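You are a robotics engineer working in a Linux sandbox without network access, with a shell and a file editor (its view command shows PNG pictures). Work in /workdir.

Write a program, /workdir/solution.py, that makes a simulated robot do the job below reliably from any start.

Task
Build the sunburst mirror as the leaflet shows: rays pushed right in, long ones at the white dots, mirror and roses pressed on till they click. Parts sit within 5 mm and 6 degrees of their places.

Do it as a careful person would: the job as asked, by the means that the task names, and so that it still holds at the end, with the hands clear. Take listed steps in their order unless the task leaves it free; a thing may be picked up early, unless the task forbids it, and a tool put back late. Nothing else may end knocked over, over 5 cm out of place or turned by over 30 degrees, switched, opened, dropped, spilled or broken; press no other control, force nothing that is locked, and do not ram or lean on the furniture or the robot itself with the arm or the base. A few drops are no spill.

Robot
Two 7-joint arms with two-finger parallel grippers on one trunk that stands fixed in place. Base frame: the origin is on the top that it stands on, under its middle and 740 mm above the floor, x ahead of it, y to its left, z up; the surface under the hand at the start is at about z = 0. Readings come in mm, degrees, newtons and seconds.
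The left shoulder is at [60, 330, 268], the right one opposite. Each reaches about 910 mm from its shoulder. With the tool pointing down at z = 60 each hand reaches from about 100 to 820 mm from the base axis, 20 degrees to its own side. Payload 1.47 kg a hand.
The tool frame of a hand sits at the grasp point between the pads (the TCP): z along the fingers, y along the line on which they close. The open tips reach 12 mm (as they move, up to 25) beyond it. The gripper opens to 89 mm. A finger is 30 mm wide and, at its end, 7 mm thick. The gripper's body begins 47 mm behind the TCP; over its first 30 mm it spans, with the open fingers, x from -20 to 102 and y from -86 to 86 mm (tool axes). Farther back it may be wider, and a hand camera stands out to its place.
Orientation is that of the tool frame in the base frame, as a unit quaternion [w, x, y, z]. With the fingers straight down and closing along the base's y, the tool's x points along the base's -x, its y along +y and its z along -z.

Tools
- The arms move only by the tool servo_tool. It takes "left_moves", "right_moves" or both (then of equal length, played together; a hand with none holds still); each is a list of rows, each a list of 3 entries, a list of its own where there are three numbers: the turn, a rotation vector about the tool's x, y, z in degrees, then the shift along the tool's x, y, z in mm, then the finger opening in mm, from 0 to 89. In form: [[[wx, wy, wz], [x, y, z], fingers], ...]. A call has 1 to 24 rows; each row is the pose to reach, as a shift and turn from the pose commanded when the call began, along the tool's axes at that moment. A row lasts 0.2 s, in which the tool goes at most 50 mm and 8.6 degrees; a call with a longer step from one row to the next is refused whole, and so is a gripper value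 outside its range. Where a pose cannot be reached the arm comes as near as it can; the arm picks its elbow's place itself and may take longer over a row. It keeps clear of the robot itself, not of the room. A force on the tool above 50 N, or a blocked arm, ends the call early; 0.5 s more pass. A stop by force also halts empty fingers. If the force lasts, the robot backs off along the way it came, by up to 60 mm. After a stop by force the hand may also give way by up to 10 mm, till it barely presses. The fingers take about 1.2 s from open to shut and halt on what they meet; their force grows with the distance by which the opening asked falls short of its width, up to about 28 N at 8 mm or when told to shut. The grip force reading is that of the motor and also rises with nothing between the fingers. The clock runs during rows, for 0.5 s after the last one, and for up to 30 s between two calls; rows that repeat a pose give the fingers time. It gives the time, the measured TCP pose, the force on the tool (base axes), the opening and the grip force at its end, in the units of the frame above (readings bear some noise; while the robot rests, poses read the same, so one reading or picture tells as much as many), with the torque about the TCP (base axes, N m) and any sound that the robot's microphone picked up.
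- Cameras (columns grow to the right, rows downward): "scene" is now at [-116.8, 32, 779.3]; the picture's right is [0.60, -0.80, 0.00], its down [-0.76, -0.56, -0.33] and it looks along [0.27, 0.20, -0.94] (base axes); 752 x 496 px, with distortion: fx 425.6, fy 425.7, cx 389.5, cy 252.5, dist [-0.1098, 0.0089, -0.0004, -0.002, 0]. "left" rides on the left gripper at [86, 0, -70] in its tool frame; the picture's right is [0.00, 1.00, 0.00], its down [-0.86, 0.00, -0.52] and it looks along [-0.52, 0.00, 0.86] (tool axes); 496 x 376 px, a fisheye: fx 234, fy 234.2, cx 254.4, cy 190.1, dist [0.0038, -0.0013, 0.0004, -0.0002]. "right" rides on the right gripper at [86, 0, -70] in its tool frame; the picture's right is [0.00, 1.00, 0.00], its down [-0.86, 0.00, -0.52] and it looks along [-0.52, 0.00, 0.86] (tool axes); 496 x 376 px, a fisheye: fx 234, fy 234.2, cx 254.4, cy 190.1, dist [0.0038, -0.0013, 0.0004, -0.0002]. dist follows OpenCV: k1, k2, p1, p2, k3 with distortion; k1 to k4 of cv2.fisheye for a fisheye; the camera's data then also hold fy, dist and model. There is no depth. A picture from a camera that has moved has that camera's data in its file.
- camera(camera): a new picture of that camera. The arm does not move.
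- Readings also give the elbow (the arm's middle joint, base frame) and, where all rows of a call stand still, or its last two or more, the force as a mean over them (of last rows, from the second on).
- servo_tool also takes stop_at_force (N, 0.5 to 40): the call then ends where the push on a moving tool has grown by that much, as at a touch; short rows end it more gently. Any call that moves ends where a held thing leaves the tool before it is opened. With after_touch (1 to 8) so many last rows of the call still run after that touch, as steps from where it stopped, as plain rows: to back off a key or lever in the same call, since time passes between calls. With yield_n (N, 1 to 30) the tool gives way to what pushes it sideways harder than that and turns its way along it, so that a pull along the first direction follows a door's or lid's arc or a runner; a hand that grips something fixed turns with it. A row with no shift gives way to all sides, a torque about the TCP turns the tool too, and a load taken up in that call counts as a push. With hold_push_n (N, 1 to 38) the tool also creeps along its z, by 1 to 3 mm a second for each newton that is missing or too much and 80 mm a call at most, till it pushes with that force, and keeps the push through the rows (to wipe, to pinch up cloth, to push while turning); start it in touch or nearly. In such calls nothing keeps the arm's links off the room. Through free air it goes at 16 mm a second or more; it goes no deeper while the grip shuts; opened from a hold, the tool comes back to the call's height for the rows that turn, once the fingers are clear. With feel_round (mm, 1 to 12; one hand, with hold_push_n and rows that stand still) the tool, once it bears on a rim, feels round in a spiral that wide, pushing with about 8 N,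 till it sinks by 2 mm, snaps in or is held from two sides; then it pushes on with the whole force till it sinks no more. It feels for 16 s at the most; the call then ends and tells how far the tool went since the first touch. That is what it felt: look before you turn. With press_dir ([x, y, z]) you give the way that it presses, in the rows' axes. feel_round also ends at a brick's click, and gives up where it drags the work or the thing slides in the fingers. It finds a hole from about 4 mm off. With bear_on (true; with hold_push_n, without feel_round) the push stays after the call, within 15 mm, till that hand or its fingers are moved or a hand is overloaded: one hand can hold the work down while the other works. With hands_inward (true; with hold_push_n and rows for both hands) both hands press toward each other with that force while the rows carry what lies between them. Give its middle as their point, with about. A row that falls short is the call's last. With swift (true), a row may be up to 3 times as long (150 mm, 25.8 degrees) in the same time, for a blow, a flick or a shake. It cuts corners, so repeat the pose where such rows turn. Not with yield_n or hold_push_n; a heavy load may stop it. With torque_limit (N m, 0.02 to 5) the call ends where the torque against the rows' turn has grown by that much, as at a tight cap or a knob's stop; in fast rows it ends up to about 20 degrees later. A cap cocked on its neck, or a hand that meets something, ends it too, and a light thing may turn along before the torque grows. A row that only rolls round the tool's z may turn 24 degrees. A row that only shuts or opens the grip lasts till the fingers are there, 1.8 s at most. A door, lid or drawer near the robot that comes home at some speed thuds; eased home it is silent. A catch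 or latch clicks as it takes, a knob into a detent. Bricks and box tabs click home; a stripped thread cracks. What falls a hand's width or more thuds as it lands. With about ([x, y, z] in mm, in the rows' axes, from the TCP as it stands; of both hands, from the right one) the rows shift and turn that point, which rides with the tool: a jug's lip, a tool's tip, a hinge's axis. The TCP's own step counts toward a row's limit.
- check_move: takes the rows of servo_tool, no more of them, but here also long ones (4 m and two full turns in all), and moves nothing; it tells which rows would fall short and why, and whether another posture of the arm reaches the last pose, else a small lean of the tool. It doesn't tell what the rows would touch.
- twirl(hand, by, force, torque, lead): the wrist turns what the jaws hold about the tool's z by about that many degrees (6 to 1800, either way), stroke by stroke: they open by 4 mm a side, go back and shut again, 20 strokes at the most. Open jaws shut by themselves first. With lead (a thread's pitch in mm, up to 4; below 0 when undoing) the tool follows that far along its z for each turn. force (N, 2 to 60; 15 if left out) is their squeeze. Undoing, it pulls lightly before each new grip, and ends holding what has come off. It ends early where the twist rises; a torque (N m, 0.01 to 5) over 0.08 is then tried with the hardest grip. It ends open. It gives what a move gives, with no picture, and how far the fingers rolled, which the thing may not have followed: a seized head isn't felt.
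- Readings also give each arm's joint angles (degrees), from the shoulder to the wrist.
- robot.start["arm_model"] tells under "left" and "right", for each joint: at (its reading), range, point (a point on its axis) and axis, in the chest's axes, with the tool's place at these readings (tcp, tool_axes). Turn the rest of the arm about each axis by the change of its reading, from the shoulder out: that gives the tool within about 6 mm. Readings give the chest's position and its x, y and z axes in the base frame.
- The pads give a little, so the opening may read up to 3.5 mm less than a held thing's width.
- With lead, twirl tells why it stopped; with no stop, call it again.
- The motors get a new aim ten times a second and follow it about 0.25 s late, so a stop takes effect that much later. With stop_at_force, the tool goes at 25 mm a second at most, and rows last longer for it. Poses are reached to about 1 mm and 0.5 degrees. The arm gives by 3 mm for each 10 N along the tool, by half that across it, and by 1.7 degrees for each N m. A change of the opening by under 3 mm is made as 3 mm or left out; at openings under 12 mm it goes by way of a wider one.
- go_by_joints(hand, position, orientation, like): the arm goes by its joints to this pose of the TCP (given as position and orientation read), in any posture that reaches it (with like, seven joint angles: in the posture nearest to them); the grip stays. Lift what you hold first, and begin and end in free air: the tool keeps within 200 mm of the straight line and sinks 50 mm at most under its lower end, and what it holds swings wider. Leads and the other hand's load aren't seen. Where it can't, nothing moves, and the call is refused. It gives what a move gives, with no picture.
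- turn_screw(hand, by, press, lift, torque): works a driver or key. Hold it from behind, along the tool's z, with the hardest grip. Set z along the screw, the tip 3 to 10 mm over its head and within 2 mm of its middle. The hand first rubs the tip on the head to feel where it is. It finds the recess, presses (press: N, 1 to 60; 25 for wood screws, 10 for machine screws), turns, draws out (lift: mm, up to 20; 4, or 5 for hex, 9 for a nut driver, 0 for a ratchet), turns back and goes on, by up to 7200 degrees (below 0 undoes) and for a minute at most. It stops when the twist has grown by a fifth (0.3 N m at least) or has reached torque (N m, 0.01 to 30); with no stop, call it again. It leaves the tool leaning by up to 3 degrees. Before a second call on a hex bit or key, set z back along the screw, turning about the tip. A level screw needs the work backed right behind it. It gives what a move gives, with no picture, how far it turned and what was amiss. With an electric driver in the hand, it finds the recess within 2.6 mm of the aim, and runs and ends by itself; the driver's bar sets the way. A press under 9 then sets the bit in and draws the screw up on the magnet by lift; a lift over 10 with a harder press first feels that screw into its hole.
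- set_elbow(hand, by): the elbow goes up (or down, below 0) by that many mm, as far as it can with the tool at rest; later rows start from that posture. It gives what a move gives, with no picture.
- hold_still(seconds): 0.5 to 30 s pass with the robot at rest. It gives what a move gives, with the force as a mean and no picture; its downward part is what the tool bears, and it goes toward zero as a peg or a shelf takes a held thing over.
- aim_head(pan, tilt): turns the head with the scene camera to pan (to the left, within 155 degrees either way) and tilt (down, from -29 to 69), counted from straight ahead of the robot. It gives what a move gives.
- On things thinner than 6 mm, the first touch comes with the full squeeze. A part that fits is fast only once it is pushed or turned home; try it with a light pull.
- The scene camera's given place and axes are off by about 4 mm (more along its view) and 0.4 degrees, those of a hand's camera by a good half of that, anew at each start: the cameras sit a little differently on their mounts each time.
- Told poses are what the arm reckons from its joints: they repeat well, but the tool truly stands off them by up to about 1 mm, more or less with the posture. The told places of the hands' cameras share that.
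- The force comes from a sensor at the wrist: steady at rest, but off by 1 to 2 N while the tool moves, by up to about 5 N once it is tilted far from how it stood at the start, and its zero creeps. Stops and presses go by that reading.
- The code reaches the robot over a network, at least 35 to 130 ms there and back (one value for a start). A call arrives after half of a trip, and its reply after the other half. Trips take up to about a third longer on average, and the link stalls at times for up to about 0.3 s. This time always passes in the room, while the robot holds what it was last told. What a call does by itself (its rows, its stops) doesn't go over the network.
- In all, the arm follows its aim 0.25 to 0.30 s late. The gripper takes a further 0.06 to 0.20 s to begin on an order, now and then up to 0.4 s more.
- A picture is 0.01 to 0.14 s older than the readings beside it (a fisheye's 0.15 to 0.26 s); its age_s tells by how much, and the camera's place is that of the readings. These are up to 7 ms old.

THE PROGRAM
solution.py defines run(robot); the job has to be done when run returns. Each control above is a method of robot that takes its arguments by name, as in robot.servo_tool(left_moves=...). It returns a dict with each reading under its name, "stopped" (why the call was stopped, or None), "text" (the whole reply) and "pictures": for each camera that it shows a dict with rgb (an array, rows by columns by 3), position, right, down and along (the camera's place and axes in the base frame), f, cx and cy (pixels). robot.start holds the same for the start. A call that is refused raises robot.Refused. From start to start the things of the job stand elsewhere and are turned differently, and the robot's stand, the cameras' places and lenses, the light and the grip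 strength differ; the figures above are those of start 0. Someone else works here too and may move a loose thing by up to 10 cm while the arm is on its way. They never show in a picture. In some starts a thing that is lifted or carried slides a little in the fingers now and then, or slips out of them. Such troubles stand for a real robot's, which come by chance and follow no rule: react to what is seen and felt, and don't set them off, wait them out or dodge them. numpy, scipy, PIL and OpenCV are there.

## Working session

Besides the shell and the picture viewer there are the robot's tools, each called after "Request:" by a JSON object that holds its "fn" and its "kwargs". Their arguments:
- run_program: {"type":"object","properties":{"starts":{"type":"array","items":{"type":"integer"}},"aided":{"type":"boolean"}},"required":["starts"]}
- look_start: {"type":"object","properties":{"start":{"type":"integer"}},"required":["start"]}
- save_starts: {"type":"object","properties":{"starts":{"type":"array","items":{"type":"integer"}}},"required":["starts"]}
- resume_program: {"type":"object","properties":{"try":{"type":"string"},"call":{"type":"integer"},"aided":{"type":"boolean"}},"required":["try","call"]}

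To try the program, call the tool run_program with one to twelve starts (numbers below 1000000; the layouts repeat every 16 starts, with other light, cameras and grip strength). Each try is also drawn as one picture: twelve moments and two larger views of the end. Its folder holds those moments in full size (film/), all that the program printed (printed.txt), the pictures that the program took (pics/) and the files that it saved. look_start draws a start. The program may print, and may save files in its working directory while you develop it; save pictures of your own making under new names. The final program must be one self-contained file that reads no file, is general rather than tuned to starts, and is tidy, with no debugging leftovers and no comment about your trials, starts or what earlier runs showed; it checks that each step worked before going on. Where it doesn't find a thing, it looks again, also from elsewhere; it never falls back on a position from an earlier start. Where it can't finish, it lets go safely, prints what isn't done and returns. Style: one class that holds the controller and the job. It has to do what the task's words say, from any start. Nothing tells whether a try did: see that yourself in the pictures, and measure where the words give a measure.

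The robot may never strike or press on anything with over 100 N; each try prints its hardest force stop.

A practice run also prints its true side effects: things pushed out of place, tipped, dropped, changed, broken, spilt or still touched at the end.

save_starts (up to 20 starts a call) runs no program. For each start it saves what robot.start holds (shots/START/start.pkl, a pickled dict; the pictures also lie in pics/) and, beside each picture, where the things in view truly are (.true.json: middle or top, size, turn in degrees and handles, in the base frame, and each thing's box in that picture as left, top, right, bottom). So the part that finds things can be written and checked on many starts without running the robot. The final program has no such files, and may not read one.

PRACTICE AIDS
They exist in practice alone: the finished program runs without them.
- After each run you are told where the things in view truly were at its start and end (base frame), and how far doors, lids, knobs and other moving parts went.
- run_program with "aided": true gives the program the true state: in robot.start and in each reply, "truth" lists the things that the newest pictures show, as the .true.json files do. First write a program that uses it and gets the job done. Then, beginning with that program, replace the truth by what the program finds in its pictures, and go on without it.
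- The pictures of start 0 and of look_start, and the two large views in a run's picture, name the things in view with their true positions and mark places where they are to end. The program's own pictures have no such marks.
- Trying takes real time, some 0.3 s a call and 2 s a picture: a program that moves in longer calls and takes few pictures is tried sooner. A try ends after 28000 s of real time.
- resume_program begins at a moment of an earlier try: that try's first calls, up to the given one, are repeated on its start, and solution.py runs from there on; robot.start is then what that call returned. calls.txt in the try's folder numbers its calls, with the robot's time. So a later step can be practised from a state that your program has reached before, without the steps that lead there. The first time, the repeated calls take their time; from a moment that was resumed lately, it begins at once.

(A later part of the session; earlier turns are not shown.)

```bash
cd /workdir && cat src/20_vision.py
```

```text
# ---------------------------------------------------------------- pictures

def ramp(values, none, full):
    return np.clip((values - none) / (full - none), 0, 1)


def blur(image, sigma):
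    return cv2.GaussianBlur(image.astype(np.float32), (0, 0), sigma)


def read_picture(picture):
    """A picture's camera, and maps from 0 to 1 of the kit's colours, judged against the table's."""
    left, _, right = np.linalg.svd(np.array([picture["right"], picture["down"], picture["along"]]).T)
    levels = np.log(blur(picture["rgb"], 0.7) + 8)
    light, red, blue = levels[..., 1], levels[..., 0] - levels[..., 1], levels[..., 2] - levels[..., 1]
    cloth = (red + blue > 0.2) & (np.abs(red - blue) < 0.2) & (light > 4)
    if cloth.sum() > 2000:
        red, blue = red - np.median(red[cloth]) + 0.14, blue - np.median(blue[cloth]) + 0.16
        light = light - np.median(light[cloth])
    else:
        light = light - 4.8
    neutral = ramp(red + blue, 0.2, 0.12) * ramp(blue, -0.3, -0.2)
    return Record(
        eye=np.array(picture["position"], float), axes=left @ right, fisheye=picture["model"] == "fisheye",
        focal=np.array([picture["f"], picture["fy"]]), middle=np.array([picture["cx"], picture["cy"]]),
        dist=np.array(picture["dist"], float), rgb=picture["rgb"], light=light,
        lit=(ndimage.minimum_filter(light, 5) > -2.1).astype(np.float32),
        table=ramp(red + blue, 0.13, 0.21) * ramp(red, 0.32, 0.26) * ramp(light, -1.5, -1.2),
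        yellow=-blue, gold=ramp(blue, -0.25, -0.5) * ramp(red, 0.02, 0.1),
        pink=ramp(red, 0.5, 0.66) * ramp(blue, -0.05, 0.05),
        rose=ramp(red, 0.22, 0.32) * ramp(red, 0.72, 0.62) * ramp(blue, -0.16, -0.06) * ramp(light, 0.2, 0),
        green=ramp(red, 0.04, -0.08) * ramp(blue, -0.08, -0.2),
        dark=neutral * ramp(light, 0.15, -0.1), white=neutral * ramp(light, 0.05, 0.35))


def project(view, points):
    """Pixels of points; far off the picture for those that the lens doesn't see."""
    x, y, z = np.moveaxis((points - view.eye) @ view.axes, -1, 0)
    k, off_axis = view.dist, np.hypot(x, y) + 1e-9
    angle = np.arctan2(off_axis, z)
    if view.fisheye:
        scale = angle * np.polyval([*k[3::-1], 1], angle ** 2) / off_axis
        u, v = x * scale, y * scale
    else:
        x, y = x / np.maximum(z, 1), y / np.maximum(z, 1)
        r2 = x * x + y * y
        scale = 1 + r2 * (k[0] + r2 * (k[1] + r2 * k[4]))
        u = x * scale + 2 * k[2] * x * y + k[3] * (r2 + 2 * x * x)
        v = y * scale + 2 * k[3] * x * y + k[2] * (r2 + 2 * y * y)
    pixels = np.stack([u, v], -1) * view.focal + view.middle
    return np.where((angle < (1.05 if view.fisheye else 0.9))[..., None], pixels, -999.0)


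def sample(view, image, points):
    """An image's values where it shows these points, zero where it doesn't."""
    pixels = project(view, points)
    return ndimage.map_coordinates(image, [pixels[..., 1], pixels[..., 0]], order=1, output=np.float32)


def along_sight(view, point, z):
    """The point at height z that the camera sees in line with the given one."""
    return view.eye + (point - view.eye) * (z - view.eye[2]) / (point[2] - view.eye[2])


def level_grid(centre, half, step):
    """Points at the centre's height that cover a rectangle round it."""
    x, y = (np.arange(-(h // step), h // step + 1) * step for h in np.broadcast_to(half, 2))
    return centre + np.stack(np.meshgrid(x, y, [0.0], indexing="ij"), -1)[:, :, 0]


def peaks(score, grid, least, size, most=40):
    """The places of a score map's local maxima, the best first."""
    rows, columns = np.nonzero((score == ndimage.maximum_filter(score, size)) & (score > least))
    return [grid[rows[i], columns[i]] for i in np.argsort(-score[rows, columns])[:most]]


def ring_mean(image, step, inner, outer):
    distance = norm(level_grid(np.zeros(3), outer, step))
    kernel = ((distance >= inner) & (distance <= outer)).astype(np.float32)
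    return cv2.filter2D(image, -1, kernel / kernel.sum(), borderType=cv2.BORDER_CONSTANT)


def find_table(views):
    """The table's rectangle, with a map of where any camera saw its bare top."""
    grid = level_grid(np.array([100.0, 0, 0]), (800, 1300), 4.0)
    bare = np.any([sample(view, ndimage.grey_opening(view.table, 5), grid) > 0.5 for view in views], 0)
    labels, _ = ndimage.label(ndimage.binary_opening(bare, iterations=4))
    top = labels == np.bincount(labels[labels > 0]).argmax()
    yaw = wrap(cv2.minAreaRect(grid[top][:, :2].astype(np.float32))[2], 90)
    low, high = np.percentile(grid[top] @ turn(2, yaw), [0.5, 99.5], axis=0)
    return Record(centre=turn(2, yaw) @ (low + high) / 2, half=(high - low)[:2] / 2, yaw=yaw,
                  grid=grid, bare=bare.astype(np.float32))


def bare_at(table, points):
    cells = (points - table.grid[0, 0])[..., :2] / 4.0
    return ndimage.map_coordinates(table.bare, np.moveaxis(cells, -1, 0), order=1)


def find_leaflet(table):
    """The middle of the leaflet's front foot and the way to its back, from the table it covers."""
    half = LEAFLET.width / 2
    edge = [((0, side, 0), (1, 0, 0)) for side in np.linspace(25 - half, half - 25, 20)]
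    edge += [((far, end * half, 0), (0, -end, 0)) for far in np.linspace(25, 125, 6) for end in (1, -1)]
    places, inward = np.array(edge).transpose(1, 0, 2)

    def best_fit(feet, yaws, gaps):
        gaps, fits = np.concatenate([gaps, np.negative(gaps)]), []
        for yaw in yaws:
            probes = (places + gaps[:, None, None] * inward) @ turn(2, yaw).T
            score = -2 * (bare_at(table, feet[:, None, None] + probes).mean(2) * np.sign(gaps)).mean(1)
            fits.append(Record(score=score.max(), foot=feet[score.argmax()], yaw=yaw))
        return max(fits, key=lambda fit: fit.score)

    covered = ring_mean((1 - table.bare) * (table_inset(table, table.grid) > 0), 4.0, 0, 90)
    middle = np.median(table.grid[covered > 0.95 * covered.max()], 0)
    back = turn(2, table.yaw)[:, table.half.argmin()]
    back = back * np.sign(back @ (middle - table.centre))
    rough = best_fit(level_grid(middle - back * LEAFLET.depth / 2, 140, 10.0).reshape(-1, 3),
                     yaw_of(back) + np.arange(-40, 41, 4), [8, 16, 24])
    leaflet = best_fit(level_grid(rough.foot, 24, 2.0).reshape(-1, 3), rough.yaw + np.arange(-4, 4.1, 0.5), [2, 6])
    leaflet.to_wall = back
    return leaflet


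def find_tall_things(views, table, leaflet, slabs):
    """Middles and radii of other things on the table. Glass shows as table that is nowhere plain."""
    grid = table.grid[::2, ::2]
    standing = (table_inset(table, grid) > 50) & (leaflet_distance(leaflet, grid) > 110)
    standing &= slab_distance(slabs, grid) > 110
    for view in views:
        rough = blur(np.abs(blur(view.light, 0.8) - blur(view.light, 2.5)), 2)
        if (view.table > 0.5).sum() > 2000:
            plain = (view.table > 0.5) & (rough < 1.5 * np.median(rough[view.table > 0.5]) + 0.001)
            plain = ndimage.binary_erosion(plain, iterations=4).astype(np.float32)
            for z in (0, 20, 45, 70):
                standing &= sample(view, plain, grid + z * UP) < 0.5
    labels, count = ndimage.label(ndimage.binary_opening(standing))
    blobs = [grid[labels == label] for label in range(1, count + 1)]
    return [(blob.mean(0), np.clip(8 * np.sqrt(len(blob) / np.pi) + 15, 55, 90))
            for blob in blobs if len(blob) >= 12]


def open_grid(view, scene, z):
    """Points over the table at height z, and which of them the view shows clear of the leaflet."""
    grid = level_grid(at_height(scene.table.centre, z), np.abs(turn(2, scene.table.yaw)[:2, :2]) @ scene.table.half + 60, 2.0)
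    coarse = grid[::4, ::4]
    seen = (sample(view, view.lit, coarse) > 0.9) & (norm(coarse - view.eye) < 2.8 * view.focal[0])
    seen &= norm(coarse - view.eye) < 1.9 * (view.eye[2] - z)
    for height in np.arange(z, min(LEAFLET.height, view.eye[2]), 16):
        share = (height - z) / (view.eye[2] - z)
        seen &= leaflet_distance(scene.leaflet, coarse + share * (view.eye - coarse)) > 8
    return grid, seen.repeat(4, 0).repeat(4, 1)[:grid.shape[0], :grid.shape[1]]


def sighting(view, kind, at, score, **more):
    """A part as one view shows it; nearer views count for more."""
    return Record(kind=kind, at=at, score=score, weight=score * (view.focal[0] / norm(at - view.eye)) ** 2, **more)


def spot_rays(view, scene, kind):
    """Rays, each as its tip and the way to its head: a head's colour with a gold rod of the right length."""
    ray = RAYS[kind]
    grid, seen = open_grid(view, scene, 15.0)
    colour = getattr(view, ray.colour)
    gold, ways = blur(view.gold, 0.6), heading(np.arange(0, 360, 1.5))[:, None]
    across = np.cross(ways, UP)
    rod = ways * np.linspace(ray.head_at - ray.rod + 6, ray.head_at - 10, 24)[:, None]
    beyond = ways * np.array([-28, -24, -20, -16, *(ray.head_at + np.array([14, 18, 22, 26]))])[:, None]
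    heads = sample(view, colour, grid)
    found = []
    for head in peaks((ring_mean(heads, 2.0, 0, 7) - 0.7 * ring_mean(heads, 2.0, 14, 18)) * seen, grid, 0.25, 7):
        along = sample(view, gold, head + rod)
        beside = np.mean([sample(view, gold, head + rod + side * across) for side in (11, -11)], (0, 2))
        ends = sample(view, gold, head + beyond).reshape(-1, 2, 4).mean(2).max(1)
        fit = along.reshape(-1, 3, 8).mean(2).min(1) - beside - ends - sample(view, view.gold, head[None])
        if kind == "short":
            fit -= sample(view, view.pink, head + beyond).max(1)
        best = fit.argmax()
        if fit[best] > 0.35:
            near = np.clip(fit - 0.8 * fit[best], 0, None) * (ways[:, 0] @ ways[best, 0] > 0.98)
            way = heading(yaw_of(near @ ways[:, 0]))
            found.append(sighting(view, kind, head + ray.head_at * way, fit[best], axis=-way))
    return found


def spot_roses(view, scene):
    grid, seen = open_grid(view, scene, 19.0)
    petals = sample(view, view.rose, grid)
    score = ring_mean(petals - 3 * sample(view, view.pink, grid), 2.0, 0, 16) - ring_mean(petals, 2.0, 24, 30)
    score *= seen & (table_inset(scene.table, grid) > 0)
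    return [sighting(view, "rose", at_height(at, 0), 1.0, yaw=0.0) for at in peaks(score, grid, 0.4, 15)]


def spot_mirror(view, scene):
    """The mirror: a disc that hides the table, with gold on its rim and none inside."""
    grid, seen = open_grid(view, scene, 5.0)
    gold, table = sample(view, view.gold, grid), sample(view, view.table, grid)
    score = ring_mean(table, 2.0, 34, 40) - 2 * ring_mean(table, 2.0, 0, 29)
    score -= 3 * ring_mean(gold + sample(view, view.rose, grid), 2.0, 0, 18)
    score *= seen & (ring_mean(gold, 2.0, 23, 31) > 0.03) & (table_inset(scene.table, grid) > 0)
    return [sighting(view, "mirror", at_height(at, 0), 1.0, yaw=0.0) for at in peaks(score, grid, 0.55, 21)]


def spot_hub(view, scene):
    """The hub: a dark disc with six bright dots. Its yaw is that of a dot with a rose peg."""
    grid, seen = open_grid(view, scene, DOT_Z)
    light = sample(view, view.light, grid)
    dark = sample(view, view.dark * view.lit, grid)
    dots = np.clip(blur(light, 1) - ndimage.grey_opening(blur(light, 1), 7), 0, 0.5) * 2
    dots = ndimage.maximum_filter(dots * (1 - ring_mean(sample(view, view.gold, grid), 2.0, 0, 5)), 2)
    likely = seen & (ring_mean(dark, 2.0, 34, 64) > 0.4) & (table_inset(scene.table, grid) > 0)
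    cells = np.argwhere(likely & (ring_mean(sample(view, view.table, grid), 2.0, 34, 62) < 0.1))
    if not len(cells):
        return []
    yaws = np.arange(0, 360, 2.0)
    ring = cells[:, None] + 31 + np.rint(heading(yaws)[:, :2] * DOT_RING / 2).astype(int)
    round_ring = np.pad(dots, 31)[ring[..., 0], ring[..., 1]].reshape(-1, 6, 30)
    score = np.sort(round_ring, 1)[:, 1:4].mean(1) - round_ring.mean((1, 2))[:, None]
    cell, turned = np.unravel_index(score.argmax(), score.shape)
    if score[cell, turned] < 0.3:
        return []
    return [sighting(view, "hub", at_height(grid[tuple(cells[cell])], 0), score[cell, turned], yaw=yaws[turned])]


def spot(view, scene, kind):
    if kind in RAYS:
        return spot_rays(view, scene, kind)
    return {"hub": spot_hub, "mirror": spot_mirror, "rose": spot_roses}[kind](view, scene)


def merge_sightings(sightings):
    """One record for each part, the best attested first."""
    parts = []
    for seen in sorted(sightings, key=lambda seen: -seen.weight):
        same = [part for part in parts if norm((middle_of(part) - middle_of(seen))[:2]) < 22]
        if same:
            same[0].score += seen.score
        else:
            parts.append(Record(**vars(seen)))
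    return sorted(parts, key=lambda part: -part.score)


def find_dots(view, hub):
    """The white dots of a roughly known hub: their angles on the hub, and where they are seen."""
    angles, places = [], []
    for angle in range(0, 360, 60):
        grid = level_grid(hub.at + DOT_RING * heading(hub.yaw + angle) + DOT_Z * UP, 12, 0.4)
        light = np.exp(2.2 * sample(view, view.light, grid))
        contrast = ring_mean(light, 0.4, 0, 3.2) / (ring_mean(light, 0.4, 4.8, 6) + 1e-3)
        dot = grid.reshape(-1, 3)[(contrast * (norm(grid - grid.mean((0, 1))) < 5.5)).argmax()]
        for _ in range(3):
            distance = norm(grid - dot)
            bright, dim = np.median(light[distance < 2.5]), np.median(light[(distance > 5.5) & (distance < 7)])
            weight = ramp((light - dim) / max(bright - dim, 1e-3), 0.25, 0.55) * (distance < 5.6)
            dot = np.tensordot(weight + 1e-9, grid, 2) / (weight + 1e-9).sum()
        spread = np.linalg.eigvalsh(np.cov((grid - dot).reshape(-1, 3)[:, :2].T, aweights=weight.ravel() + 1e-9))
        if bright > 1.8 * dim and 1.8 < spread[0] and spread[1] < min(8, 2.2 * spread[0]):
            angles.append(angle)
            places.append(dot)
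    return np.array(angles, float), np.reshape(places, (-1, 3))


def measure_hub(view, scene, yaw_near):
    """The hub's exact place from its dots, with the yaw nearest to the one given, or None."""
    for hub in spot_hub(view, scene):
        hub.yaw = yaw_near + wrap(hub.yaw - yaw_near, 60)
        angles, dots = find_dots(view, hub)
        while len(dots) >= 3:
            model = DOT_RING * heading(angles)
            a, b = model - model.mean(0), dots - dots.mean(0)
            yaw = np.degrees(np.arctan2(np.cross(a, b)[:, 2].sum(), (a * b).sum()))
            centres = dots - model @ turn(2, yaw).T
            misfit = norm(centres - centres.mean(0))
            if misfit.max() < 2 * np.median(misfit) + 0.5 and misfit.max() < 3.5:
                return Record(kind="hub", at=at_height(centres.mean(0), 0), yaw=yaw_near + wrap(yaw - yaw_near),
                              angles=angles, pixels=project(view, dots), misfit=misfit.max())
            angles, dots = angles[misfit < misfit.max()], dots[misfit < misfit.max()]
    return None


def remount(view, mount):
    """The view with its camera shifted (mm) and turned (degrees) along the camera's own axes."""
    return Record(**{**vars(view), "eye": view.eye + view.axes @ mount[:3],
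                     "axes": view.axes @ Rotation.from_rotvec(mount[3:], degrees=True).as_matrix()})


def fit_mount(views, hubs):
    """How a hand's camera truly sits: the shift and turn under which all its views of the hub agree."""
    def misfit(guess):
        errors = [guess[:3] / 2.0, guess[3:6] / 0.25, guess[9:] / 0.3]
        for view, hub, wobble in zip(views, hubs, guess[9:].reshape(-1, 3)):
            dots = at_height(guess[6:8], DOT_Z) + wobble + DOT_RING * heading(guess[8] + hub.angles)
            errors.append((project(remount(view, guess[:6]), dots) - hub.pixels).ravel() / 0.3)
        return np.concatenate(errors)

    start = np.concatenate([np.zeros(6), hubs[0].at[:2], [hubs[0].yaw], np.zeros(3 * len(views))])
    return least_squares(misfit, start, loss="soft_l1", f_scale=2.0).x[:6]


def falling_edge(stations, values, level):
    """Where the values first sink below the level, or None if they start there or never do."""
    first = np.argmax(values < level)
    if first == 0:
        return None
    return np.interp(level, values[[first, first - 1]], stations[[first, first - 1]])


def rod_end(view, start, way, reach):
    """How far from a point on a gold rod its gold ends in the given direction, or None."""
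    stations = np.arange(0, reach, 0.25)
    across = np.cross(way, start - view.eye)
    line = start + stations[:, None] * way
    tint = np.mean([sample(view, view.yellow, line + side * across / norm(across)) for side in (-1.5, 0, 1.5)], 0)
    rod = np.median(tint[:24])
    end = falling_edge(stations, tint, 0.6 * rod) if rod > 0.3 else None
    if end is None or end > reach - 4:
        return None
    beyond = np.median(tint[(stations > end + 1.5) & (stations < end + 4)])
    near = stations > end - 3
    return falling_edge(stations[near], tint[near], (rod + beyond) / 2) or end


def centre_on_rod(view, part, first):
    """The ray moved sideways onto the gold of its rod from that far along it on, or None."""
    stations, sides = np.arange(first, RAYS[part.kind].rod - 5, 2.0), np.arange(-11, 11.1, 0.5)
    for _ in range(2):
        across = heading(yaw_of(part.axis) + 90)
        gold = sample(view, view.gold, part.at + stations[:, None, None] * part.axis + sides[:, None] * across)
        middle = gold @ sides / (gold.sum(1) + 1e-6)
        stray = (gold * (np.abs(sides - middle[:, None]) > 6.5)).sum(1)
        clean = (gold.sum(1) > 7) & (stray < 0.12 * gold.sum(1))
        if clean.sum() < 0.3 * len(stations):
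            return None
        offset, slope = least_squares(lambda line: line[0] + line[1] * stations[clean] - middle[clean],
                                      [0, 0], loss="soft_l1", f_scale=0.3).x
        axis = part.axis + slope * across
        part = Record(kind=part.kind, at=part.at + offset * across, axis=axis / norm(axis))
    return part


def head_shift(view, part):
    """How much farther along its axis the ray's head is seen than it should be, or None."""
    ray = RAYS[part.kind]
    head = part.at + ray.head_at * part.axis
    if part.kind == "short":
        end = rod_end(view, part.at + (ray.rod - 20) * part.axis, part.axis, 54)
        lean = (view.eye - head) @ part.axis / norm(view.eye - head)
        lean = lean / np.sqrt(1 - lean ** 2)
        hidden = ray.head_radius * np.hypot(1, lean) if lean > 0.58 else 6.9 + ROD_RADIUS * lean
        return None if end is None else ray.rod - 20 + end + hidden - ray.head_at
    grid = head + level_grid(np.zeros(3), (44, 12), 0.5) @ turn(2, yaw_of(part.axis)).T
    pink = sample(view, view.pink, grid)
    return (np.tensordot(pink, grid, 2) / pink.sum() - head) @ part.axis if pink.sum() / 4 > 150 else None


def measure_ray(view, seen):
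    """A loose ray's exact place. Its seeming length tells a rack's height from the table's."""
    ray, seen = RAYS[seen.kind], centre_on_rod(view, seen, 10)
    to_tip, shift = (rod_end(view, seen.at + 16 * seen.axis, -seen.axis, 40), head_shift(view, seen)) if seen else (None, None)
    if to_tip is None or shift is None:
        return None
    ends = seen.at + (16 - to_tip) * seen.axis, seen.at + (ray.head_at + shift) * seen.axis
    lies = []
    for heights in ((RACK_Z, RACK_Z), (ROD_RADIUS, ray.head_radius)):
        tip, head = (along_sight(view, end, z) for end, z in zip(ends, heights))
        lies.append(Record(kind=seen.kind, at=tip, axis=(head - tip) / norm(head - tip),
                           misfit=norm(head - tip) - ray.head_at))
    return min(lies, key=lambda lie: abs(lie.misfit))


def measure_round(view, seen):
    """The exact place of the mirror or a rose: the middle of its outline."""
    image, z, reach = (1 - view.table, 5.0, 35) if seen.kind == "mirror" else (view.rose, 20.0, 23)
    centre = seen.at + z * UP
    for _ in range(4):
        grid = level_grid(centre, reach, 0.5)
        weight = sample(view, image, grid) * (norm(grid - centre) < reach) + 1e-9
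        centre = np.tensordot(weight, grid, 2) / weight.sum()
    return Record(kind=seen.kind, at=centre - z * UP, yaw=0.0)


def find_racks(table, rays):
    """The rails under rays that lie side by side, as slabs."""
    rails = []
    for kind, shape in RAYS.items():
        own = [ray for ray in rays if ray.kind == kind]
        rows = [[other for other in own if other.axis @ ray.axis > 0.99 and abs((other.at - ray.at) @ ray.axis) < 22
                 and norm(other.at - ray.at) < 5.5 * RACK_PITCH] for ray in own]
        row = max(rows, key=len, default=[])
        if len(row) < 3:
            continue
        axis = heading(yaw_of(np.mean([ray.axis for ray in row], 0)))
        across = np.cross(UP, axis)
        places = np.array([ray.at @ across for ray in row])
        gaps = 5 - round(np.ptp(places) / RACK_PITCH)
        start = axis * np.median([ray.at @ axis for ray in row]) + across * (places.min() + places.max()) / 2
        lines = start + np.multiply.outer(shape.rails, axis)[:, None] + np.linspace(-114, 114, 40)[:, None] * across
        lines = min((lines + (gap - gaps / 2) * RACK_PITCH * across for gap in range(max(gaps, 0) + 1)),
                    key=lambda moved: bare_at(table, moved).mean())
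        rails += [(line[0, :2], line[-1, :2], 7.0, RACK_Z) for line in lines]
        rails += [(*lines[:, end, :2], 7.0, 6.0) for end in (0, -1)]
    return rails
```

```bash
cd /workdir && cat src/30_class.py
```

```text
class SunburstBuilder:
    """The controller and the job. A step that doesn't work raises RuntimeError and is tried anew."""

    def __init__(self, robot):
        self.robot = robot
        self.state = dict(robot.start)
        self.random = np.random.default_rng(1)
        self.opening = dict.fromkeys(HANDS, 89.0)
        self.mounts = {}
        self.scene = None
        self.hub = None
        self.site = None
        self.loose = []
        self.held = None
        self.clicked = False
        self.places = [Record(kind=kind, angle=angle, filled=False, home=False)
                       for kind, angles in (("long", range(0, 360, 60)), ("short", range(30, 360, 60)),
                                            ("mirror", [0]), ("rose", range(0, 360, 120))) for angle in angles]

    # ------------------------------------------------------------ readings and plain moves

    def call(self, control, **arguments):
        """Runs a control and keeps its readings. Tells whether it was stopped."""
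        try:
            reply = getattr(self.robot, control)(**arguments)
        except self.robot.Refused as refusal:
            raise RuntimeError(f"a move was refused ({refusal})") from refusal
        self.state.update(reply)
        heard = [line for line in reply["text"].splitlines() if line.startswith("heard")]
        self.clicked |= any("snap" in line or "click" in line for line in heard)
        if self.held and self.width(self.held.hand) < 3:
            kind, self.held = self.held.part.kind, None
            raise RuntimeError(f"a part ({kind}) slipped out of the fingers")
        return bool(reply["stopped"])

    def position(self, hand):
        return np.array(self.state[f"{hand}_position"], float)

    def axes(self, hand):
        return Rotation.from_quat(np.roll(self.state[f"{hand}_orientation"], -1)).as_matrix()

    def joints(self, hand):
        return np.array(self.state[f"{hand}_joint angles"], float)

    def width(self, hand):
        return self.state[f"{hand}_grip_width"]

    def force(self, hand):
        return np.array(self.state[f"{hand}_ft_force"], float)

    def move(self, hand, *points, axes=None, pace=25.0, rest=0, **options):
        """Takes the tool straight through these points, at most pace mm a row, and rests for some rows."""
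        start, start_axes = self.position(hand), self.axes(hand)
        twist = Rotation.from_matrix(start_axes.T @ (start_axes if axes is None else axes)).as_rotvec(degrees=True)
        legs = list(zip([start, *points], points))
        pace = max(pace, sum(norm(end - begin) for begin, end in legs) / (24 - rest - len(legs)))
        track = [point for begin, end in legs
                 for point in np.linspace(begin, end, int(max(norm(end - begin) / pace, norm(twist) / 8)) + 2)[1:]]
        rows = [[(twist * (i + 1) / len(track)).tolist(), ((point - start) @ start_axes).tolist(), self.opening[hand]]
                for i, point in enumerate(track)]
        stopped = self.call("servo_tool", **{f"{hand}_moves": rows + rows[-1:] * rest}, **options)
        if stopped and not options:
            raise RuntimeError(f"the {hand} arm was stopped")
        return stopped

    def move_exactly(self, hand, point, axes):
        for _ in range(3):
            self.move(hand, point, axes=axes, pace=15, rest=3)
            if norm(self.position(hand) - point) < 0.6:
                break
        if norm(self.position(hand) - point) > 2.5:
            raise RuntimeError(f"the {hand} arm fell short")

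    def feel(self, hand, shift):
        """Shifts the tool a little and gives the force on it at rest."""
        self.move(hand, self.position(hand) + shift, pace=3, rest=3)
        return self.force(hand)

    def set_fingers(self, hand, opening):
        if opening != self.opening[hand]:
            self.opening[hand] = float(opening)
            self.move(hand, self.position(hand))

    def look(self, camera):
        view = read_picture(self.robot.camera(camera=camera)["pictures"][camera])
        return remount(view, self.mounts.get(camera, np.zeros(6)))

    # ------------------------------------------------------------ what stands where

    def seated(self, place, hub=None):
        """The part that belongs at this place of the hub, as it sits there."""
        hub = hub or self.hub
        way = heading(hub.yaw + place.angle)
        if place.kind in RAYS:
            return Record(kind=place.kind, at=hub.at + HOLE_BOTTOM * way + HOLE_Z * UP, axis=way)
        return Record(kind=place.kind, at=hub.at + PEG_RING * way * (place.kind == "rose") + SEAT_Z * UP,
                      yaw=hub.yaw + place.angle)

    def fixed_slabs(self):
        feet = [(np.zeros(2), np.zeros(2), 52.0, 40.0)]
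        for base in SHOULDER.values():
            feet += [(base[:2], base[:2], 64.0, 14.0), (base[:2], base[:2] - (75, 0), 24.0, 70.0)]
        return feet + self.scene.racks

    def slabs(self, without=None):
        """Outlines of all that stands low on the table."""
        parts = [self.hub, *self.loose, *(self.seated(place) for place in self.places if place.filled and place is not without)]
        slabs = [slab for part in parts if part is not without for slab in outline(part)]
        if without is not self.hub:
            pegs = self.hub.at + PEG_RING * heading(self.hub.yaw + np.arange(0, 360, 60))
            slabs += [(peg[:2], peg[:2], 3.0, PEG_TOP) for peg in pegs]
        return slabs + self.fixed_slabs()

    def free_room(self, slabs):
        """A function that tells how far points on the table are from these slabs and all tall things."""
        table = self.scene.table
        grid = table.grid[::2, ::2]
        tall = [(at[:2], at[:2], radius + 60, 0) for at, radius in self.scene.tall]
        room = np.min([slab_distance(slabs + tall, grid), leaflet_distance(self.scene.leaflet, grid), self.to_wall(grid)], 0)
        return lambda points: ndimage.map_coordinates(room, np.moveaxis((points - grid[0, 0])[..., :2] / 8, -1, 0), order=1)

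    def to_wall(self, points):
        return self.scene.table.half.min() - (points - self.scene.table.centre) @ self.scene.leaflet.to_wall

    def clearances(self, hand, joints, balls, other_joints=PARKED):
        """For each posture, the mm to spare toward the arm itself, other tall things, leaflet, wall and ground."""
        other = HANDS[hand == "left"]
        other_balls = arm_balls(other, 89)
        things = [ball for capsule in MAST_CAPSULES for ball in capsule_balls(*capsule)]
        things += [ball for at, radius in self.scene.tall for ball in capsule_balls(at, at + 170 * UP, radius)]
        things += [(*at_height(SHOULDER[hand] - (70, 0, 0), 40), 30)]
        things = np.vstack([things, np.c_[place_balls(other, other_joints, other_balls)[0], other_balls.radius + 22]])
        centres = place_balls(hand, joints, balls)
        near, far, moving = balls.link <= 3, balls.link >= 4, balls.link >= 1
        apart = balls.link[far] - balls.link[near, None]
        needed = balls.radius[near, None] + (balls.radius + balls.own_gap)[far]
        needed = needed + 21 * ((apart == 3) & (balls.link[far] == 4)) - 1000 * (apart < 3) - 1000 * ((apart == 3) & (balls.link[far] > 4))
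        own = (all_distances(centres[:, near], centres[:, far]) - needed).min((1, 2))
        centres, size, arm = centres[:, moving], (balls.radius + balls.gap)[moving], balls.gap[moving] > 10
        ground = np.interp(table_inset(self.scene.table, centres), [-260, -110], [300, 25])
        return np.stack([own, ((all_distances(centres, things[:, :3]) - things[:, 3]).min(2) - size).min(1),
                         (leaflet_distance(self.scene.leaflet, centres) - size).min(1),
                         (self.to_wall(centres) - size).min(1), 3 * (centres[..., 2] - size - ground)[:, arm].min(1),
                         2 * joint_room(np.atleast_2d(joints))], 1)

    # ------------------------------------------------------------ planning and travelling

    def plan_reach(self, hand, path, axes, balls):
        """The best posture at the path's end from which the tool can move all along the path, or None."""
        joints = inverse_kinematics(hand, path[0], axes)
        spare = np.full((len(joints), 6), 1000.0)
        for i, point in enumerate(path):
            if i and len(joints):
                joints = follow(hand, follow(hand, joints, (path[i - 1] + point) / 2, axes), point, axes)
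            if not len(joints):
                return None
            spare = np.minimum(spare, self.clearances(hand, joints, balls))
            cost = 30 * np.exp(-np.maximum(spare, 0) / 16).sum(1) + 0.03 * np.abs(joints[:, [2, 4]]).sum(1)
            cost += 0.015 * np.abs(joints - self.joints(hand)).sum(1) + 20 * (joints[:, 5] < 0)
            keep = [k for k in np.argsort(cost) if spare[k].min() > 0][:12]
            joints, spare, cost = joints[keep], spare[keep], cost[keep]
        return Record(hand=hand, joints=joints[0], cost=cost[0], path=path, axes=axes) if len(joints) else None

    def plan_grasp(self, hand, part, style, slabs, hub=None):
        """A plan to take a part or to put it there; with a hub, to fit it after a look at that hub."""
        pose = grasp_pose(part, style)
        if pose is None:
            return None
        position, axes = pose
        opening = KIT[part.kind].width + 10 if hub else KIT[part.kind].opening
        gap = finger_gap(slabs, position, axes, opening)
        if gap < 1:
            return None
        path = [position, position + 12 * UP - 62 * axes[:, 2]]
        if hub:
            out = position + 28 * part.axis if part.kind in RAYS else position
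            sight = axes @ (-0.26, 0, 0.97)
            eye = hub.at + HUB_TOP * UP + sight * (position[2] + 135) / sight[2]
            path = [position, out, out + 76 * UP, eye - axes @ CAMERA_AT]
        load = part_balls(part)
        load[:, :3] = (load[:, :3] - position) @ axes
        plan = self.plan_reach(hand, path, axes, arm_balls(hand, opening if hub else max(opening, 44), load))
        if plan:
            plan.style, plan.cost = style, plan.cost + style.cost + 25 * np.exp(-gap / 3)
        return plan

    def plan_grasps(self, part, slabs, hands=HANDS, hub=None, plain=True):
        """The best plan for each hand and family of grasps that is worth having."""
        plans = {}
        for hand in hands:
            for style in grasp_styles(part.kind):
                key = hand, style.family if plain else None
                if (style.plain or not plain) and (key not in plans or style.cost + 8 < plans[key].cost):
                    plan = self.plan_grasp(hand, part, style, slabs, hub)
                    if plan and (key not in plans or plan.cost < plans[key].cost):
                        plans[key] = plan
        return plans

    def plan_route(self, hand, goal):
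        """Postures that lead to the goal with all clear between them, a load kept low and over the table."""
        start, other = self.joints(hand), self.joints(HANDS[hand == "left"])
        load = self.held.balls if self.held and self.held.hand == hand else ()
        balls = arm_balls(hand, max(self.width(hand), self.opening[hand]), load)

        def spare(joints, ceiling):
            centres = place_balls(hand, joints, balls)
            limits = [(centres[..., 2] - balls.radius)[:, balls.link == 6].min(1) - SAFE_Z + 15]
            if len(load):
                middle = centres[:, -len(load):].mean(1)
                limits += [ceiling - middle[:, 2], table_inset(self.scene.table, middle) / 3]
            return np.column_stack([self.clearances(hand, joints, balls, other), *limits])

        for spread, margin, ceiling in ((0, 15, 170), (20, 15, 170), (40, 15, 220), (60, 8, 400), (80, 2, 900), (80, 0, 900)):
            ends = spare(np.array([start, goal]), ceiling)

            def clear(joints):
                away = np.abs(joints[:, None] - [start, goal]).max(2)
                wanted = np.minimum(margin, (ends - 3 + 0.15 * away[..., None]).min(1))
                return (spare(joints, ceiling) >= wanted).all(1)

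            nodes = np.array([start, goal])
            if spread:
                vias = start + self.random.uniform(-0.1, 1.1, (900, 1)) * (goal - start) + self.random.normal(0, spread, (900, 7))
                vias[::3] = np.where(self.random.random((300, 7)) < 0.5, start, goal) + self.random.normal(0, spread / 4, (300, 7))
                origins, frames = forward_kinematics(hand, vias[:600])
                level = np.c_[origins[:, -1, :2], self.random.uniform(115, min(ceiling, 450), 600)]
                vias[:600] = follow(hand, vias[:600], level, tool_down(yaw_of(frames[:, -1, :, 0])))
                nodes = np.vstack([nodes, self.random.permutation(vias[clear(vias)])[:160]])
            lengths = norm(nodes[:, None] - nodes) + 30
            checked = set()
            for _ in range(700):
                before = dijkstra(lengths, indices=1, return_predecessors=True)[1]
                route = [0]
                while route[-1] != 1 and before[0] >= 0:
                    route.append(before[route[-1]])
                if len(route) == 1:
                    break
                for a, b in (leg for leg in zip(route, route[1:]) if leg not in checked):
                    if not clear(np.linspace(nodes[a], nodes[b], int(lengths[a, b] / 4))).all():
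                        lengths[a, b] = lengths[b, a] = np.inf
                        break
                    checked.add((a, b))
                else:
                    return nodes[route[1:]]
        raise RuntimeError(f"the {hand} arm has no clear way")

    def swing(self, hand, goal):
        """Turns the joints straight to the goal, in pieces short enough for go_by_joints."""
        start = self.joints(hand)
        origins, frames = forward_kinematics(hand, np.linspace(start, goal, 15))
        track = origins[:, -1]
        if segment_distance(track, track[0], track[-1]).max() > 120 or track[:, 2].min() < track[[0, -1], 2].min() - 30:
            self.swing(hand, (start + goal) / 2)
            self.swing(hand, goal)
        elif self.call("go_by_joints", hand=hand, position=track[-1].tolist(), like=goal.tolist(),
                       orientation=np.roll(Rotation.from_matrix(frames[-1, -1]).as_quat(), 1).tolist()):
            raise RuntimeError(f"the {hand} arm was stopped")

    def travel(self, hand, goal):
        """Brings an arm into a posture, after the other has made room."""
        for arm, joints in ((HANDS[hand == "left"], PARKED), (hand, goal)):
            if np.abs(self.joints(arm) - joints).max() > (6 if joints is PARKED else 0.3):
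                for via in self.plan_route(arm, joints):
                    self.swing(arm, via)

    def view_from_above(self, target, height, hands=HANDS, yaw=None, aside=0.0):
        """A hand's picture of a point from that height, the camera toward yaw if it can be; or None."""
        plans = []
        for lean in (0, 20, 40):
< truncated lines 272-335 >
...ount -= sum(place.filled for place in self.places if place.kind == kind)
                parts = merge_sightings([seen for view in views for seen in (spot(view, self.scene, kind) if count else [])
                                         if not self.is_fitted(view, seen)])
                found += parts[:count]
                missing += [kind] * (count - len(parts))
            if not missing or offset is None:
                break
            views = views + self.survey(offset)
        if "hub" in missing and not self.hub:
            raise RuntimeError("the hub was not found")
        self.hub = self.hub if "hub" in missing or self.hub and norm(found[0].at - self.hub.at) < 12 else found[0]
        self.loose = [part for part in found if part.kind != "hub"]

    def calibrate(self, hand):
        """Finds how this hand's camera sits on its mount, from views all round the hub."""
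        views, hubs = [], []
        for yaw, height, aside in ((-135, 170, 0.0), (-45, 260, 0.3), (45, 170, 0.0), (135, 260, -0.3), (135, 170, 0.3)):
            view = self.view_from_above(self.hub.at + HUB_TOP * UP, height, [hand], yaw_of(self.hub.at - SHOULDER[hand]) + yaw, aside)
            hub = view and measure_hub(view, self.scene, self.hub.yaw)
            if hub:
                if hubs and norm(hub.at - hubs[0].at) > 15:
                    raise RuntimeError("the hub has moved")
                views.append(view)
                hubs.append(hub)
        if len(views) >= 3:
            self.mounts[hand] = fit_mount(views, hubs)
            self.see_hub(remount(views[-1], self.mounts[hand]))

    def see_hub(self, view):
        """Takes the hub's exact place from a view, and tells how far its rim has moved."""
        hub = measure_hub(view, self.scene, self.hub.yaw)
        if not hub:
            raise RuntimeError("the hub is not where it was")
        moved = norm(hub.at - self.hub.at) + abs(np.radians(hub.yaw - self.hub.yaw)) * HUB_RADIUS
        self.hub.at, self.hub.yaw = hub.at, hub.yaw
        return moved

    def see_part(self, view, part):
        """Takes a loose part's exact place from a view, and tells how far it has moved."""
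        if part is self.hub:
            return self.see_hub(view)
        seen = min(spot(view, self.scene, part.kind), key=lambda seen: norm(middle_of(seen) - middle_of(part)), default=None)
        if seen and norm((middle_of(seen) - middle_of(part))[:2]) < 24:
            seen = measure_ray(view, seen) if part.kind in RAYS else measure_round(view, seen)
            if seen:
                moved = max(norm(seen.at - part.at), norm(middle_of(seen) - middle_of(part)))
                vars(part).update(vars(seen))
                return moved
        raise RuntimeError(f"a part ({part.kind}) is not where it was")

    # ------------------------------------------------------------ choosing where to work

    def awkwardness(self, hand, points):
        """A quick guess at the cost of working at these points with the fingers down."""
        reach = norm((points - SHOULDER[hand])[..., :2])
        tall = np.min([leaflet_distance(self.scene.leaflet, points) + 35, self.to_wall(points),
                       segment_distance(points[..., :2], np.array([-75, 0]), np.array([60, 0])) - 30,
                       norm((points - SHOULDER[HANDS[hand == "left"]])[..., :2]) - 90], 0)
        return np.interp(reach, [110, 150, 260, 620, 720, 780], [200, 35, 0, 0, 30, 200]) + np.interp(tall, [35, 70, 140], [200, 25, 0])

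    def star_slabs(self, hub):
        """The ground that the rays and the fingers pass over on their way into a hub."""
        slabs = outline(hub)
        for place in self.places[:12]:
            part, ray = self.seated(place, hub), RAYS[place.kind]
            slabs += [((part.at + start * part.axis)[:2], (part.at + (end + 28) * part.axis)[:2], radius, 0)
                      for start, end, radius in ((0, ray.head_at, ray.head_radius + 2), (ray.grip_at, ray.grip_at, 24))]
        return slabs

    def choose_site(self):
        """The place and turn for the hub at which all rays fit, lie on the table and can be pushed in."""
        table, rays = self.scene.table, [part for part in self.loose if part.kind in RAYS]
        racked = [ray for ray in rays if slab_distance(self.scene.racks, ray.at + RAYS[ray.kind].rails[1] * ray.axis) < 8]
        slabs = self.fixed_slabs() + [slab for ray in racked for slab in outline(ray)]
        room = self.free_room(slabs)
        centres = table.grid[::2, ::2].reshape(-1, 3)
        centres = centres[(room(centres) > 100) & (table_inset(table, centres) > 85)]
        sites = []
        for yaw in range(0, 60, 5):
            star = Record(kind="hub", at=np.zeros(3), yaw=yaw)
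            lanes = self.star_slabs(star)
            spare = np.min([room(centres + at_height(point, 0)) - radius for start, end, radius, _ in lanes
                            for point in np.linspace(start, end, int(norm(end - start) / 22) + 1)], 0)
            at = centres[spare > 5]
            cost = 60 * np.exp(-spare[spare > 5] / 10)
            for part in self.loose:
                cost += 15 * (slab_distance(lanes, middle_of(part) - at) < 40)
            effort = np.zeros(len(at))
            for place in self.places[:12]:
                part, ray = self.seated(place, star), RAYS[place.kind]
                grip = at + part.at + (ray.grip_at + 14) * part.axis
                cost += ray.length / 5 * ramp(table_inset(table, at + part.at + ray.head_at * part.axis), 14, 2)
                cost += 15 * ramp(table_inset(table, grip), 30, -10)
                effort += np.min([self.awkwardness(hand, grip) + self.relay_cost(hand, place.kind) for hand in HANDS], 0)
            sites += [Record(kind="hub", at=at[i], yaw=yaw, cost=cost[i], guess=cost[i] + effort[i]) for i in range(len(at))]
        tried, good = [], []
        for site in sorted(sites, key=lambda site: site.guess):
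            if any(norm(site.at - other.at) + 3 * abs(wrap(site.yaw - other.yaw, 60)) < 30 + len(tried) for other in tried):
                continue
            tried.append(site)
            for place in self.places:
                plans = self.plan_grasps(self.seated(place, site), slabs, hub=site)
                if not plans:
                    break
                site.cost += min(plan.cost + self.relay_cost(plan.hand, place.kind) for plan in plans.values())
            else:
                good.append(site)
            if len(good) == 5 or len(tried) == 60:
                break
        if not good:
            raise RuntimeError("there is no room to build")
        return min(good, key=lambda site: site.cost)

    def relay_cost(self, hand, kind):
        """What it adds that the other hand has to pass this one the parts of a kind."""
        far = [norm((middle_of(part) - SHOULDER[hand])[:2]) > 690 for part in self.loose if part.kind == kind]
        return 14 * np.mean(far) if far else 0

    # ------------------------------------------------------------ taking and putting down

    def take(self, part, plan):
        """Looks at a loose part from just above and picks it up. Gives False if the plan has gone stale."""
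        hand, shape = plan.hand, KIT[part.kind]
        self.set_fingers(hand, max(shape.opening, 44))
        self.travel(hand, plan.joints)
        if self.see_part(self.look(hand), part) > 9 or not grasp_pose(part, plan.style):
            return False
        position, axes = grasp_pose(part, plan.style)
        self.opening[hand] = shape.opening
        self.move(hand, position + 12 * UP - 20 * axes[:, 2], axes=axes, pace=15)
        if self.move(hand, position + 12 * UP, position + 2 * UP, pace=5, stop_at_force=6):
            raise RuntimeError(f"the fingers met something above a part ({part.kind})")
        self.move(hand, position, axes=axes)
        self.set_fingers(hand, 0)
        if abs(self.width(hand) - shape.width) > 2.5 + 0.06 * shape.width:
            raise RuntimeError(f"the fingers missed a part ({part.kind})")
        position, axes = self.position(hand), self.axes(hand)
        balls = part_balls(part)
        balls[:, :3] = (balls[:, :3] - position) @ axes
        self.held = Record(hand=hand, part=part, style=plan.style, balls=balls, axes=axes,
                           at=(part.at - position) @ axes * (1, 0, 1))
        self.loose = [other for other in self.loose if other is not part]
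        self.move(hand, position + 12 * UP, position + 12 * UP - 62 * axes[:, 2], pace=16)
        return True

    def let_go(self, hand):
        """Opens the fingers just clear of what they hold and lifts them away."""
        self.held = None
        self.set_fingers(hand, min(self.width(hand) + 10, 89))
        position = self.position(hand) - 12 * self.axes(hand)[:, 2]
        self.move(hand, position, at_height(position, max(position[2], SAFE_Z + 50)), pace=18)

    def plan_laying(self, laid, turned):
        """A plan to lay the held part down like this, turned so far about the vertical since it was taken."""
        held = self.held
        axes = turn(2, turned) @ held.axes
        if laid.kind in RAYS:
            axes = grasp_pose(laid, Record(spin=held.style.spin, pitch=0, roll=0, slide=0))[1] @ turn(1, held.style.pitch)
        position, opening = laid.at - axes @ held.at, KIT[laid.kind].width + 10
        fingers = finger_balls(opening - 10)
        position = position + max(0.5, 1.5 - (position[2] + fingers[:, :3] @ axes[2] - fingers[:, 3]).min()) * UP
        return self.plan_reach(held.hand, [position, position + 76 * UP], axes, arm_balls(held.hand, opening, held.balls))

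    def lay(self, laid, plan):
        part = self.held.part
        self.travel(plan.hand, plan.joints)
        self.move(plan.hand, plan.path[0] + 30 * UP, axes=plan.axes)
        if not self.move(plan.hand, plan.path[0] + 2 * UP, pace=5, stop_at_force=5):
            self.move(plan.hand, plan.path[0], axes=plan.axes)
        vars(part).update(vars(laid))
        if part is not self.hub:
            self.loose.append(part)
        self.let_go(plan.hand)

    def lay_aside(self, takers):
        """Lays the held part on a free spot, off the star's ground, where one of these hands can take it."""
        part, giver = self.held.part, self.held.hand
        slabs = self.slabs(without=part)
        room = self.free_room(slabs + ([] if part is self.hub else self.star_slabs(self.site)))
        spots = self.scene.table.grid[::4, ::4].reshape(-1, 3)
        spots = spots[(room(spots) > 28) & (table_inset(self.scene.table, spots) > 50)]
        turns = self.random.uniform(-180, 180, len(spots))
        balls = part_balls(part)
        points = spots[:, None] + (balls[:, :3] - middle_of(part)) @ turn(2, turns).transpose(0, 2, 1)
        spare = (np.minimum(room(points), table_inset(self.scene.table, points) - 10) - balls[:, 3]).min(1)
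        cost = 60 * np.exp(-spare / 15) + self.awkwardness(giver, spots) + 0.01 * norm(spots - self.site.at)
        cost += np.min([self.awkwardness(hand, spots) for hand in takers], 0) + 0.01 * norm(spots - self.position(giver))
        options = []
        for i in [i for i in np.argsort(cost) if spare[i] > 8][:80]:
            if part.kind in RAYS:
                ray = RAYS[part.kind]
                axis = heading(yaw_of(part.axis) + turns[i]) + (ray.head_radius - ROD_RADIUS) / ray.head_at * UP
                laid = Record(kind=part.kind, at=at_height(spots[i] - axis * ray.length / 2, ROD_RADIUS), axis=axis / norm(axis))
            else:
                laid = Record(kind=part.kind, at=spots[i], yaw=part.yaw + turns[i])
            plan = self.plan_laying(laid, turns[i])
            retakes = plan and self.plan_grasps(laid, slabs, takers)
            if retakes:
                options.append((cost[i] + plan.cost + min(retake.cost for retake in retakes.values()), laid, plan))
            if len(options) == 6:
                break
        if not options:
            raise RuntimeError(f"there is no spot to lay a part ({part.kind}) down")
        self.lay(*min(options, key=lambda option: option[0])[1:])

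    def pass_on(self, part, takers):
        """Takes a part in whatever way it can be had and lays it where one of these hands takes it well."""
        for _ in range(4):
            plans = self.plan_grasps(part, self.slabs(without=part), plain=False)
            if not plans:
                break
            if self.take(part, min(plans.values(), key=lambda plan: plan.cost)):
                return self.lay_aside(takers)
        raise RuntimeError(f"a part ({part.kind}) is out of reach")

    def fetch(self, parts, goals):
        """Gets one of these parts into a hand in a way that suits one of the goal plans, which it returns."""
        if not goals:
            raise RuntimeError(f"the place for a part ({parts[0].kind}) is out of reach")
        easiest = min(goals.values(), key=lambda goal: goal.cost)
        parts = sorted(parts, key=lambda part: self.awkwardness(easiest.hand, middle_of(part)) + 0.02 * norm(middle_of(part) - self.site.at))
        part, passed = parts[0], False
        for _ in range(6):
            plans = self.plan_grasps(part, self.slabs(without=part), {hand for hand, _ in goals})
            costs = {key: plans[key].cost + goals[key].cost for key in plans if key in goals}
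            key = min(costs, key=costs.get, default=None)
            if key is None or not passed and costs[key] > easiest.cost + 75:
                self.pass_on(part, [easiest.hand])
                passed = True
            elif self.take(part, plans[key]):
                return goals[key]
        raise RuntimeError(f"a part ({part.kind}) could not be taken")

    def set_up_hub(self):
        """Clears the site, carries the hub there and calibrates the hands' cameras on it."""
        self.site = self.site or self.choose_site()
        for hand in HANDS:
            if hand not in self.mounts and norm((self.hub.at - SHOULDER[hand])[:2]) < 620:
                self.calibrate(hand)
        for part in list(self.loose):
            balls = part_balls(part)
            if (slab_distance(self.star_slabs(self.site), balls[:, :3]) - balls[:, 3]).min() < (0 if part.kind in RAYS else 16):
                self.pass_on(part, [min(HANDS, key=lambda hand: self.awkwardness(hand, self.site.at))])
        self.fetch([self.hub], self.plan_grasps(self.site, self.slabs(without=self.hub)))
        options = []
        for yaw in self.site.yaw + np.arange(0, 360, 60):
            laid = Record(kind="hub", at=self.site.at, yaw=yaw)
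            options.append((laid, self.plan_laying(laid, yaw - self.hub.yaw)))
        options = [option for option in options if option[1]]
        if not options:
            raise RuntimeError("the hub's site is out of reach")
        self.lay(*min(options, key=lambda option: option[1].cost))
        for hand in HANDS:
            if hand not in self.mounts:
                self.calibrate(hand)
        self.site = self.hub
```

```bash
cd /workdir && sed -n 266,340p src/30_class.py; cat dev/build.sh dev/data.py dev/t_survey.py
```

```text
                    self.swing(arm, via)

    def view_from_above(self, target, height, hands=HANDS, yaw=None, aside=0.0):
        """A hand's picture of a point from that height, the camera toward yaw if it can be; or None."""
        plans = []
        for lean in (0, 20, 40):
            for hand in hands:
                outward = turn(2, yaw_of(target - SHOULDER[hand]))
                for spin in range(-180, 180, 30):
                    axes = outward @ turn(1, -lean) @ outward.T @ tool_down((yaw or 0) + spin)
                    sight = axes @ (-0.4, aside, 0.92)
                    eye = target + sight * height / min(sight[2], -0.7)
                    plan = self.plan_reach(hand, [eye - axes @ CAMERA_AT], axes, arm_balls(hand, 89))
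                    if plan and plan.path[0][2] > SAFE_Z + 45 and sight[2] < -0.65:
                        plan.cost += 0.3 * abs(spin) * (yaw is not None)
                        plans.append(plan)
            if plans:
                plan = min(plans, key=lambda plan: plan.cost)
                self.travel(plan.hand, plan.joints)
                self.set_fingers(plan.hand, 89)
                return self.look(plan.hand)
        return None

    # ------------------------------------------------------------ finding things

    def survey(self, offset):
        """Pictures of the whole table from both hands, held high, and from the head."""
        views = []
        for hand in HANDS:
            for azimuth in np.arange(-135, 40, 42) + offset:
                posture = SURVEYING + azimuth * np.eye(7)[0]
                (self.travel if self.scene else self.swing)(hand, posture)
                self.set_fingers(hand, 89)
                views.append(self.look(hand))
            (self.travel if self.scene else self.swing)(hand, PARKED)
        for pan in (-75, 0, 75):
            self.call("aim_head", pan=pan + 2 * offset, tilt=68)
            views.append(self.look("scene"))
        return views

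    def explore(self):
        """Finds the table, the leaflet, the parts, their racks and whatever else stands about."""
        for hand in HANDS:
            self.move(hand, at_height(self.position(hand), 400), pace=40)
            self.swing(hand, PARKED)
        views = self.survey(0)
        table = find_table([view for view in views if view.fisheye])
        self.scene = Record(table=table, leaflet=find_leaflet(table), racks=[], tall=[])
        self.take_stock(views)
        self.scene.racks = find_racks(table, self.loose)
        self.scene.tall = find_tall_things(views, table, self.scene.leaflet, self.slabs())

    def is_fitted(self, view, seen):
        """Whether a sighting is of a part that sits on the hub."""
        for place in self.places:
            if place.filled and place.kind == seen.kind:
                part = self.seated(place)
                if seen.kind in RAYS:
                    if seen.axis @ part.axis > 0.99 and segment_distance(seen.at, part.at, part.at + 12 * part.axis) < 14:
                        return True
                elif norm((along_sight(view, part.at + 19 * UP, 19) - seen.at)[:2]) < 22:
                    return True
        return False

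    def take_stock(self, views):
        """Lists the hub and the loose parts from these views, and from new ones while any is missing."""
        for offset in (14, -14, None):
            found, missing = [], []
            for kind, count in COUNTS.items():
                count -= sum(place.filled for place in self.places if place.kind == kind)
                parts = merge_sightings([seen for view in views for seen in (spot(view, self.scene, kind) if count else [])
                                         if not self.is_fitted(view, seen)])
                found += parts[:count]
                missing += [kind] * (count - len(parts))
            if not missing or offset is None:
#!/bin/bash
# build.sh [dev-hook]
cd /workdir; cat src/*.py > dev/sol.py
if [ -n "$1" ]; then cat dev/sol.py dev/$1.py > solution.py; else cp dev/sol.py solution.py; fi
import pickle,glob,json,numpy as np
def survey(s):
    return pickle.load(open(glob.glob(f'/workdir/runs/01[01]_start{s}/survey.pkl')[0],'rb'))
def truth(s):
    th={}
    for d in survey(s):
        for t in d['truth'] or []: th[(t['name'],tuple(t['centre']))]=t
    for f in glob.glob(f'/workdir/shots/{s}/pics/*.true.json'):
        for t in json.load(open(f))['things']: th[(t['name'],tuple(t['centre']))]=t
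    return list(th.values())
if __name__=='__main__':
    T={s:truth(s) for s in range(16)};pickle.dump(T,open('/workdir/dev/truth.pkl','wb'))
    for s in range(16):
        print(s,' | '.join(f"{t['name'][-14:]} {[int(x) for x in t['centre']]} {[int(x) for x in t['size']] if 'rose' not in t['name'] else ''} {int(t['yaw']) if 'rose' not in t['name'] else ''}" for t in T[s] if not any(k in t['name'] for k in('ray','hub','mirror')) or 'rack' in t['name']))
import sys,time;sys.path.insert(0,'/workdir/dev')
from data import *
from sol import *
np.set_printoptions(precision=0,suppress=True,linewidth=200)
T=pickle.load(open('/workdir/dev/truth.pkl','rb'));KN={'hub':'hub','long':'long rosebud','short':'short pearl','mirror':'mirror','rose':'paper rose'};W={}
for s in map(int,sys.argv[1:] or range(16)):
    t0=time.time();V=[read_picture(d) for d in survey(s)];t=find_table(V);l=find_leaflet(t);sc=Record(table=t,leaflet=l);o='';parts=[]
    for k in COUNTS:
        P=merge_sightings([x for v in V for x in spot(v,sc,k)]);tr=np.array([x['centre'] for x in T[s] if KN[k] in x['name']]);n=COUNTS[k];parts+=P[:n]
        e=[norm((tr-middle_of(p))[:,:2]).min() for p in P[:n]]
        o+=f" | {k} {len(P)} e{max([x for x in e if x<50 or k!='rose'],default=-1):.0f} s{min([p.score for p in P[:n]],default=0):.1f}"+''.join(f' X{p.score:.1f}{middle_of(p)[:2]}' for p in P[n:])
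    ta=find_tall_things(V,t,l,[x for p in parts for x in outline(p)]+[(b[:2],b[:2],63,0) for b in(np.zeros(3),*SHOULDER.values())])
    print(s,t.centre[:2],t.half,round(t.yaw,1),'leaf',l.foot[:2],round(l.yaw),round(l.score,2),*[f'{c[:2]}{round(r)}' for c,r in ta],o,round(time.time()-t0))
    W[s]=(t,l,ta,parts)
if len(W)==16: pickle.dump(W,open('/workdir/dev/worlds.pkl','wb'))
```

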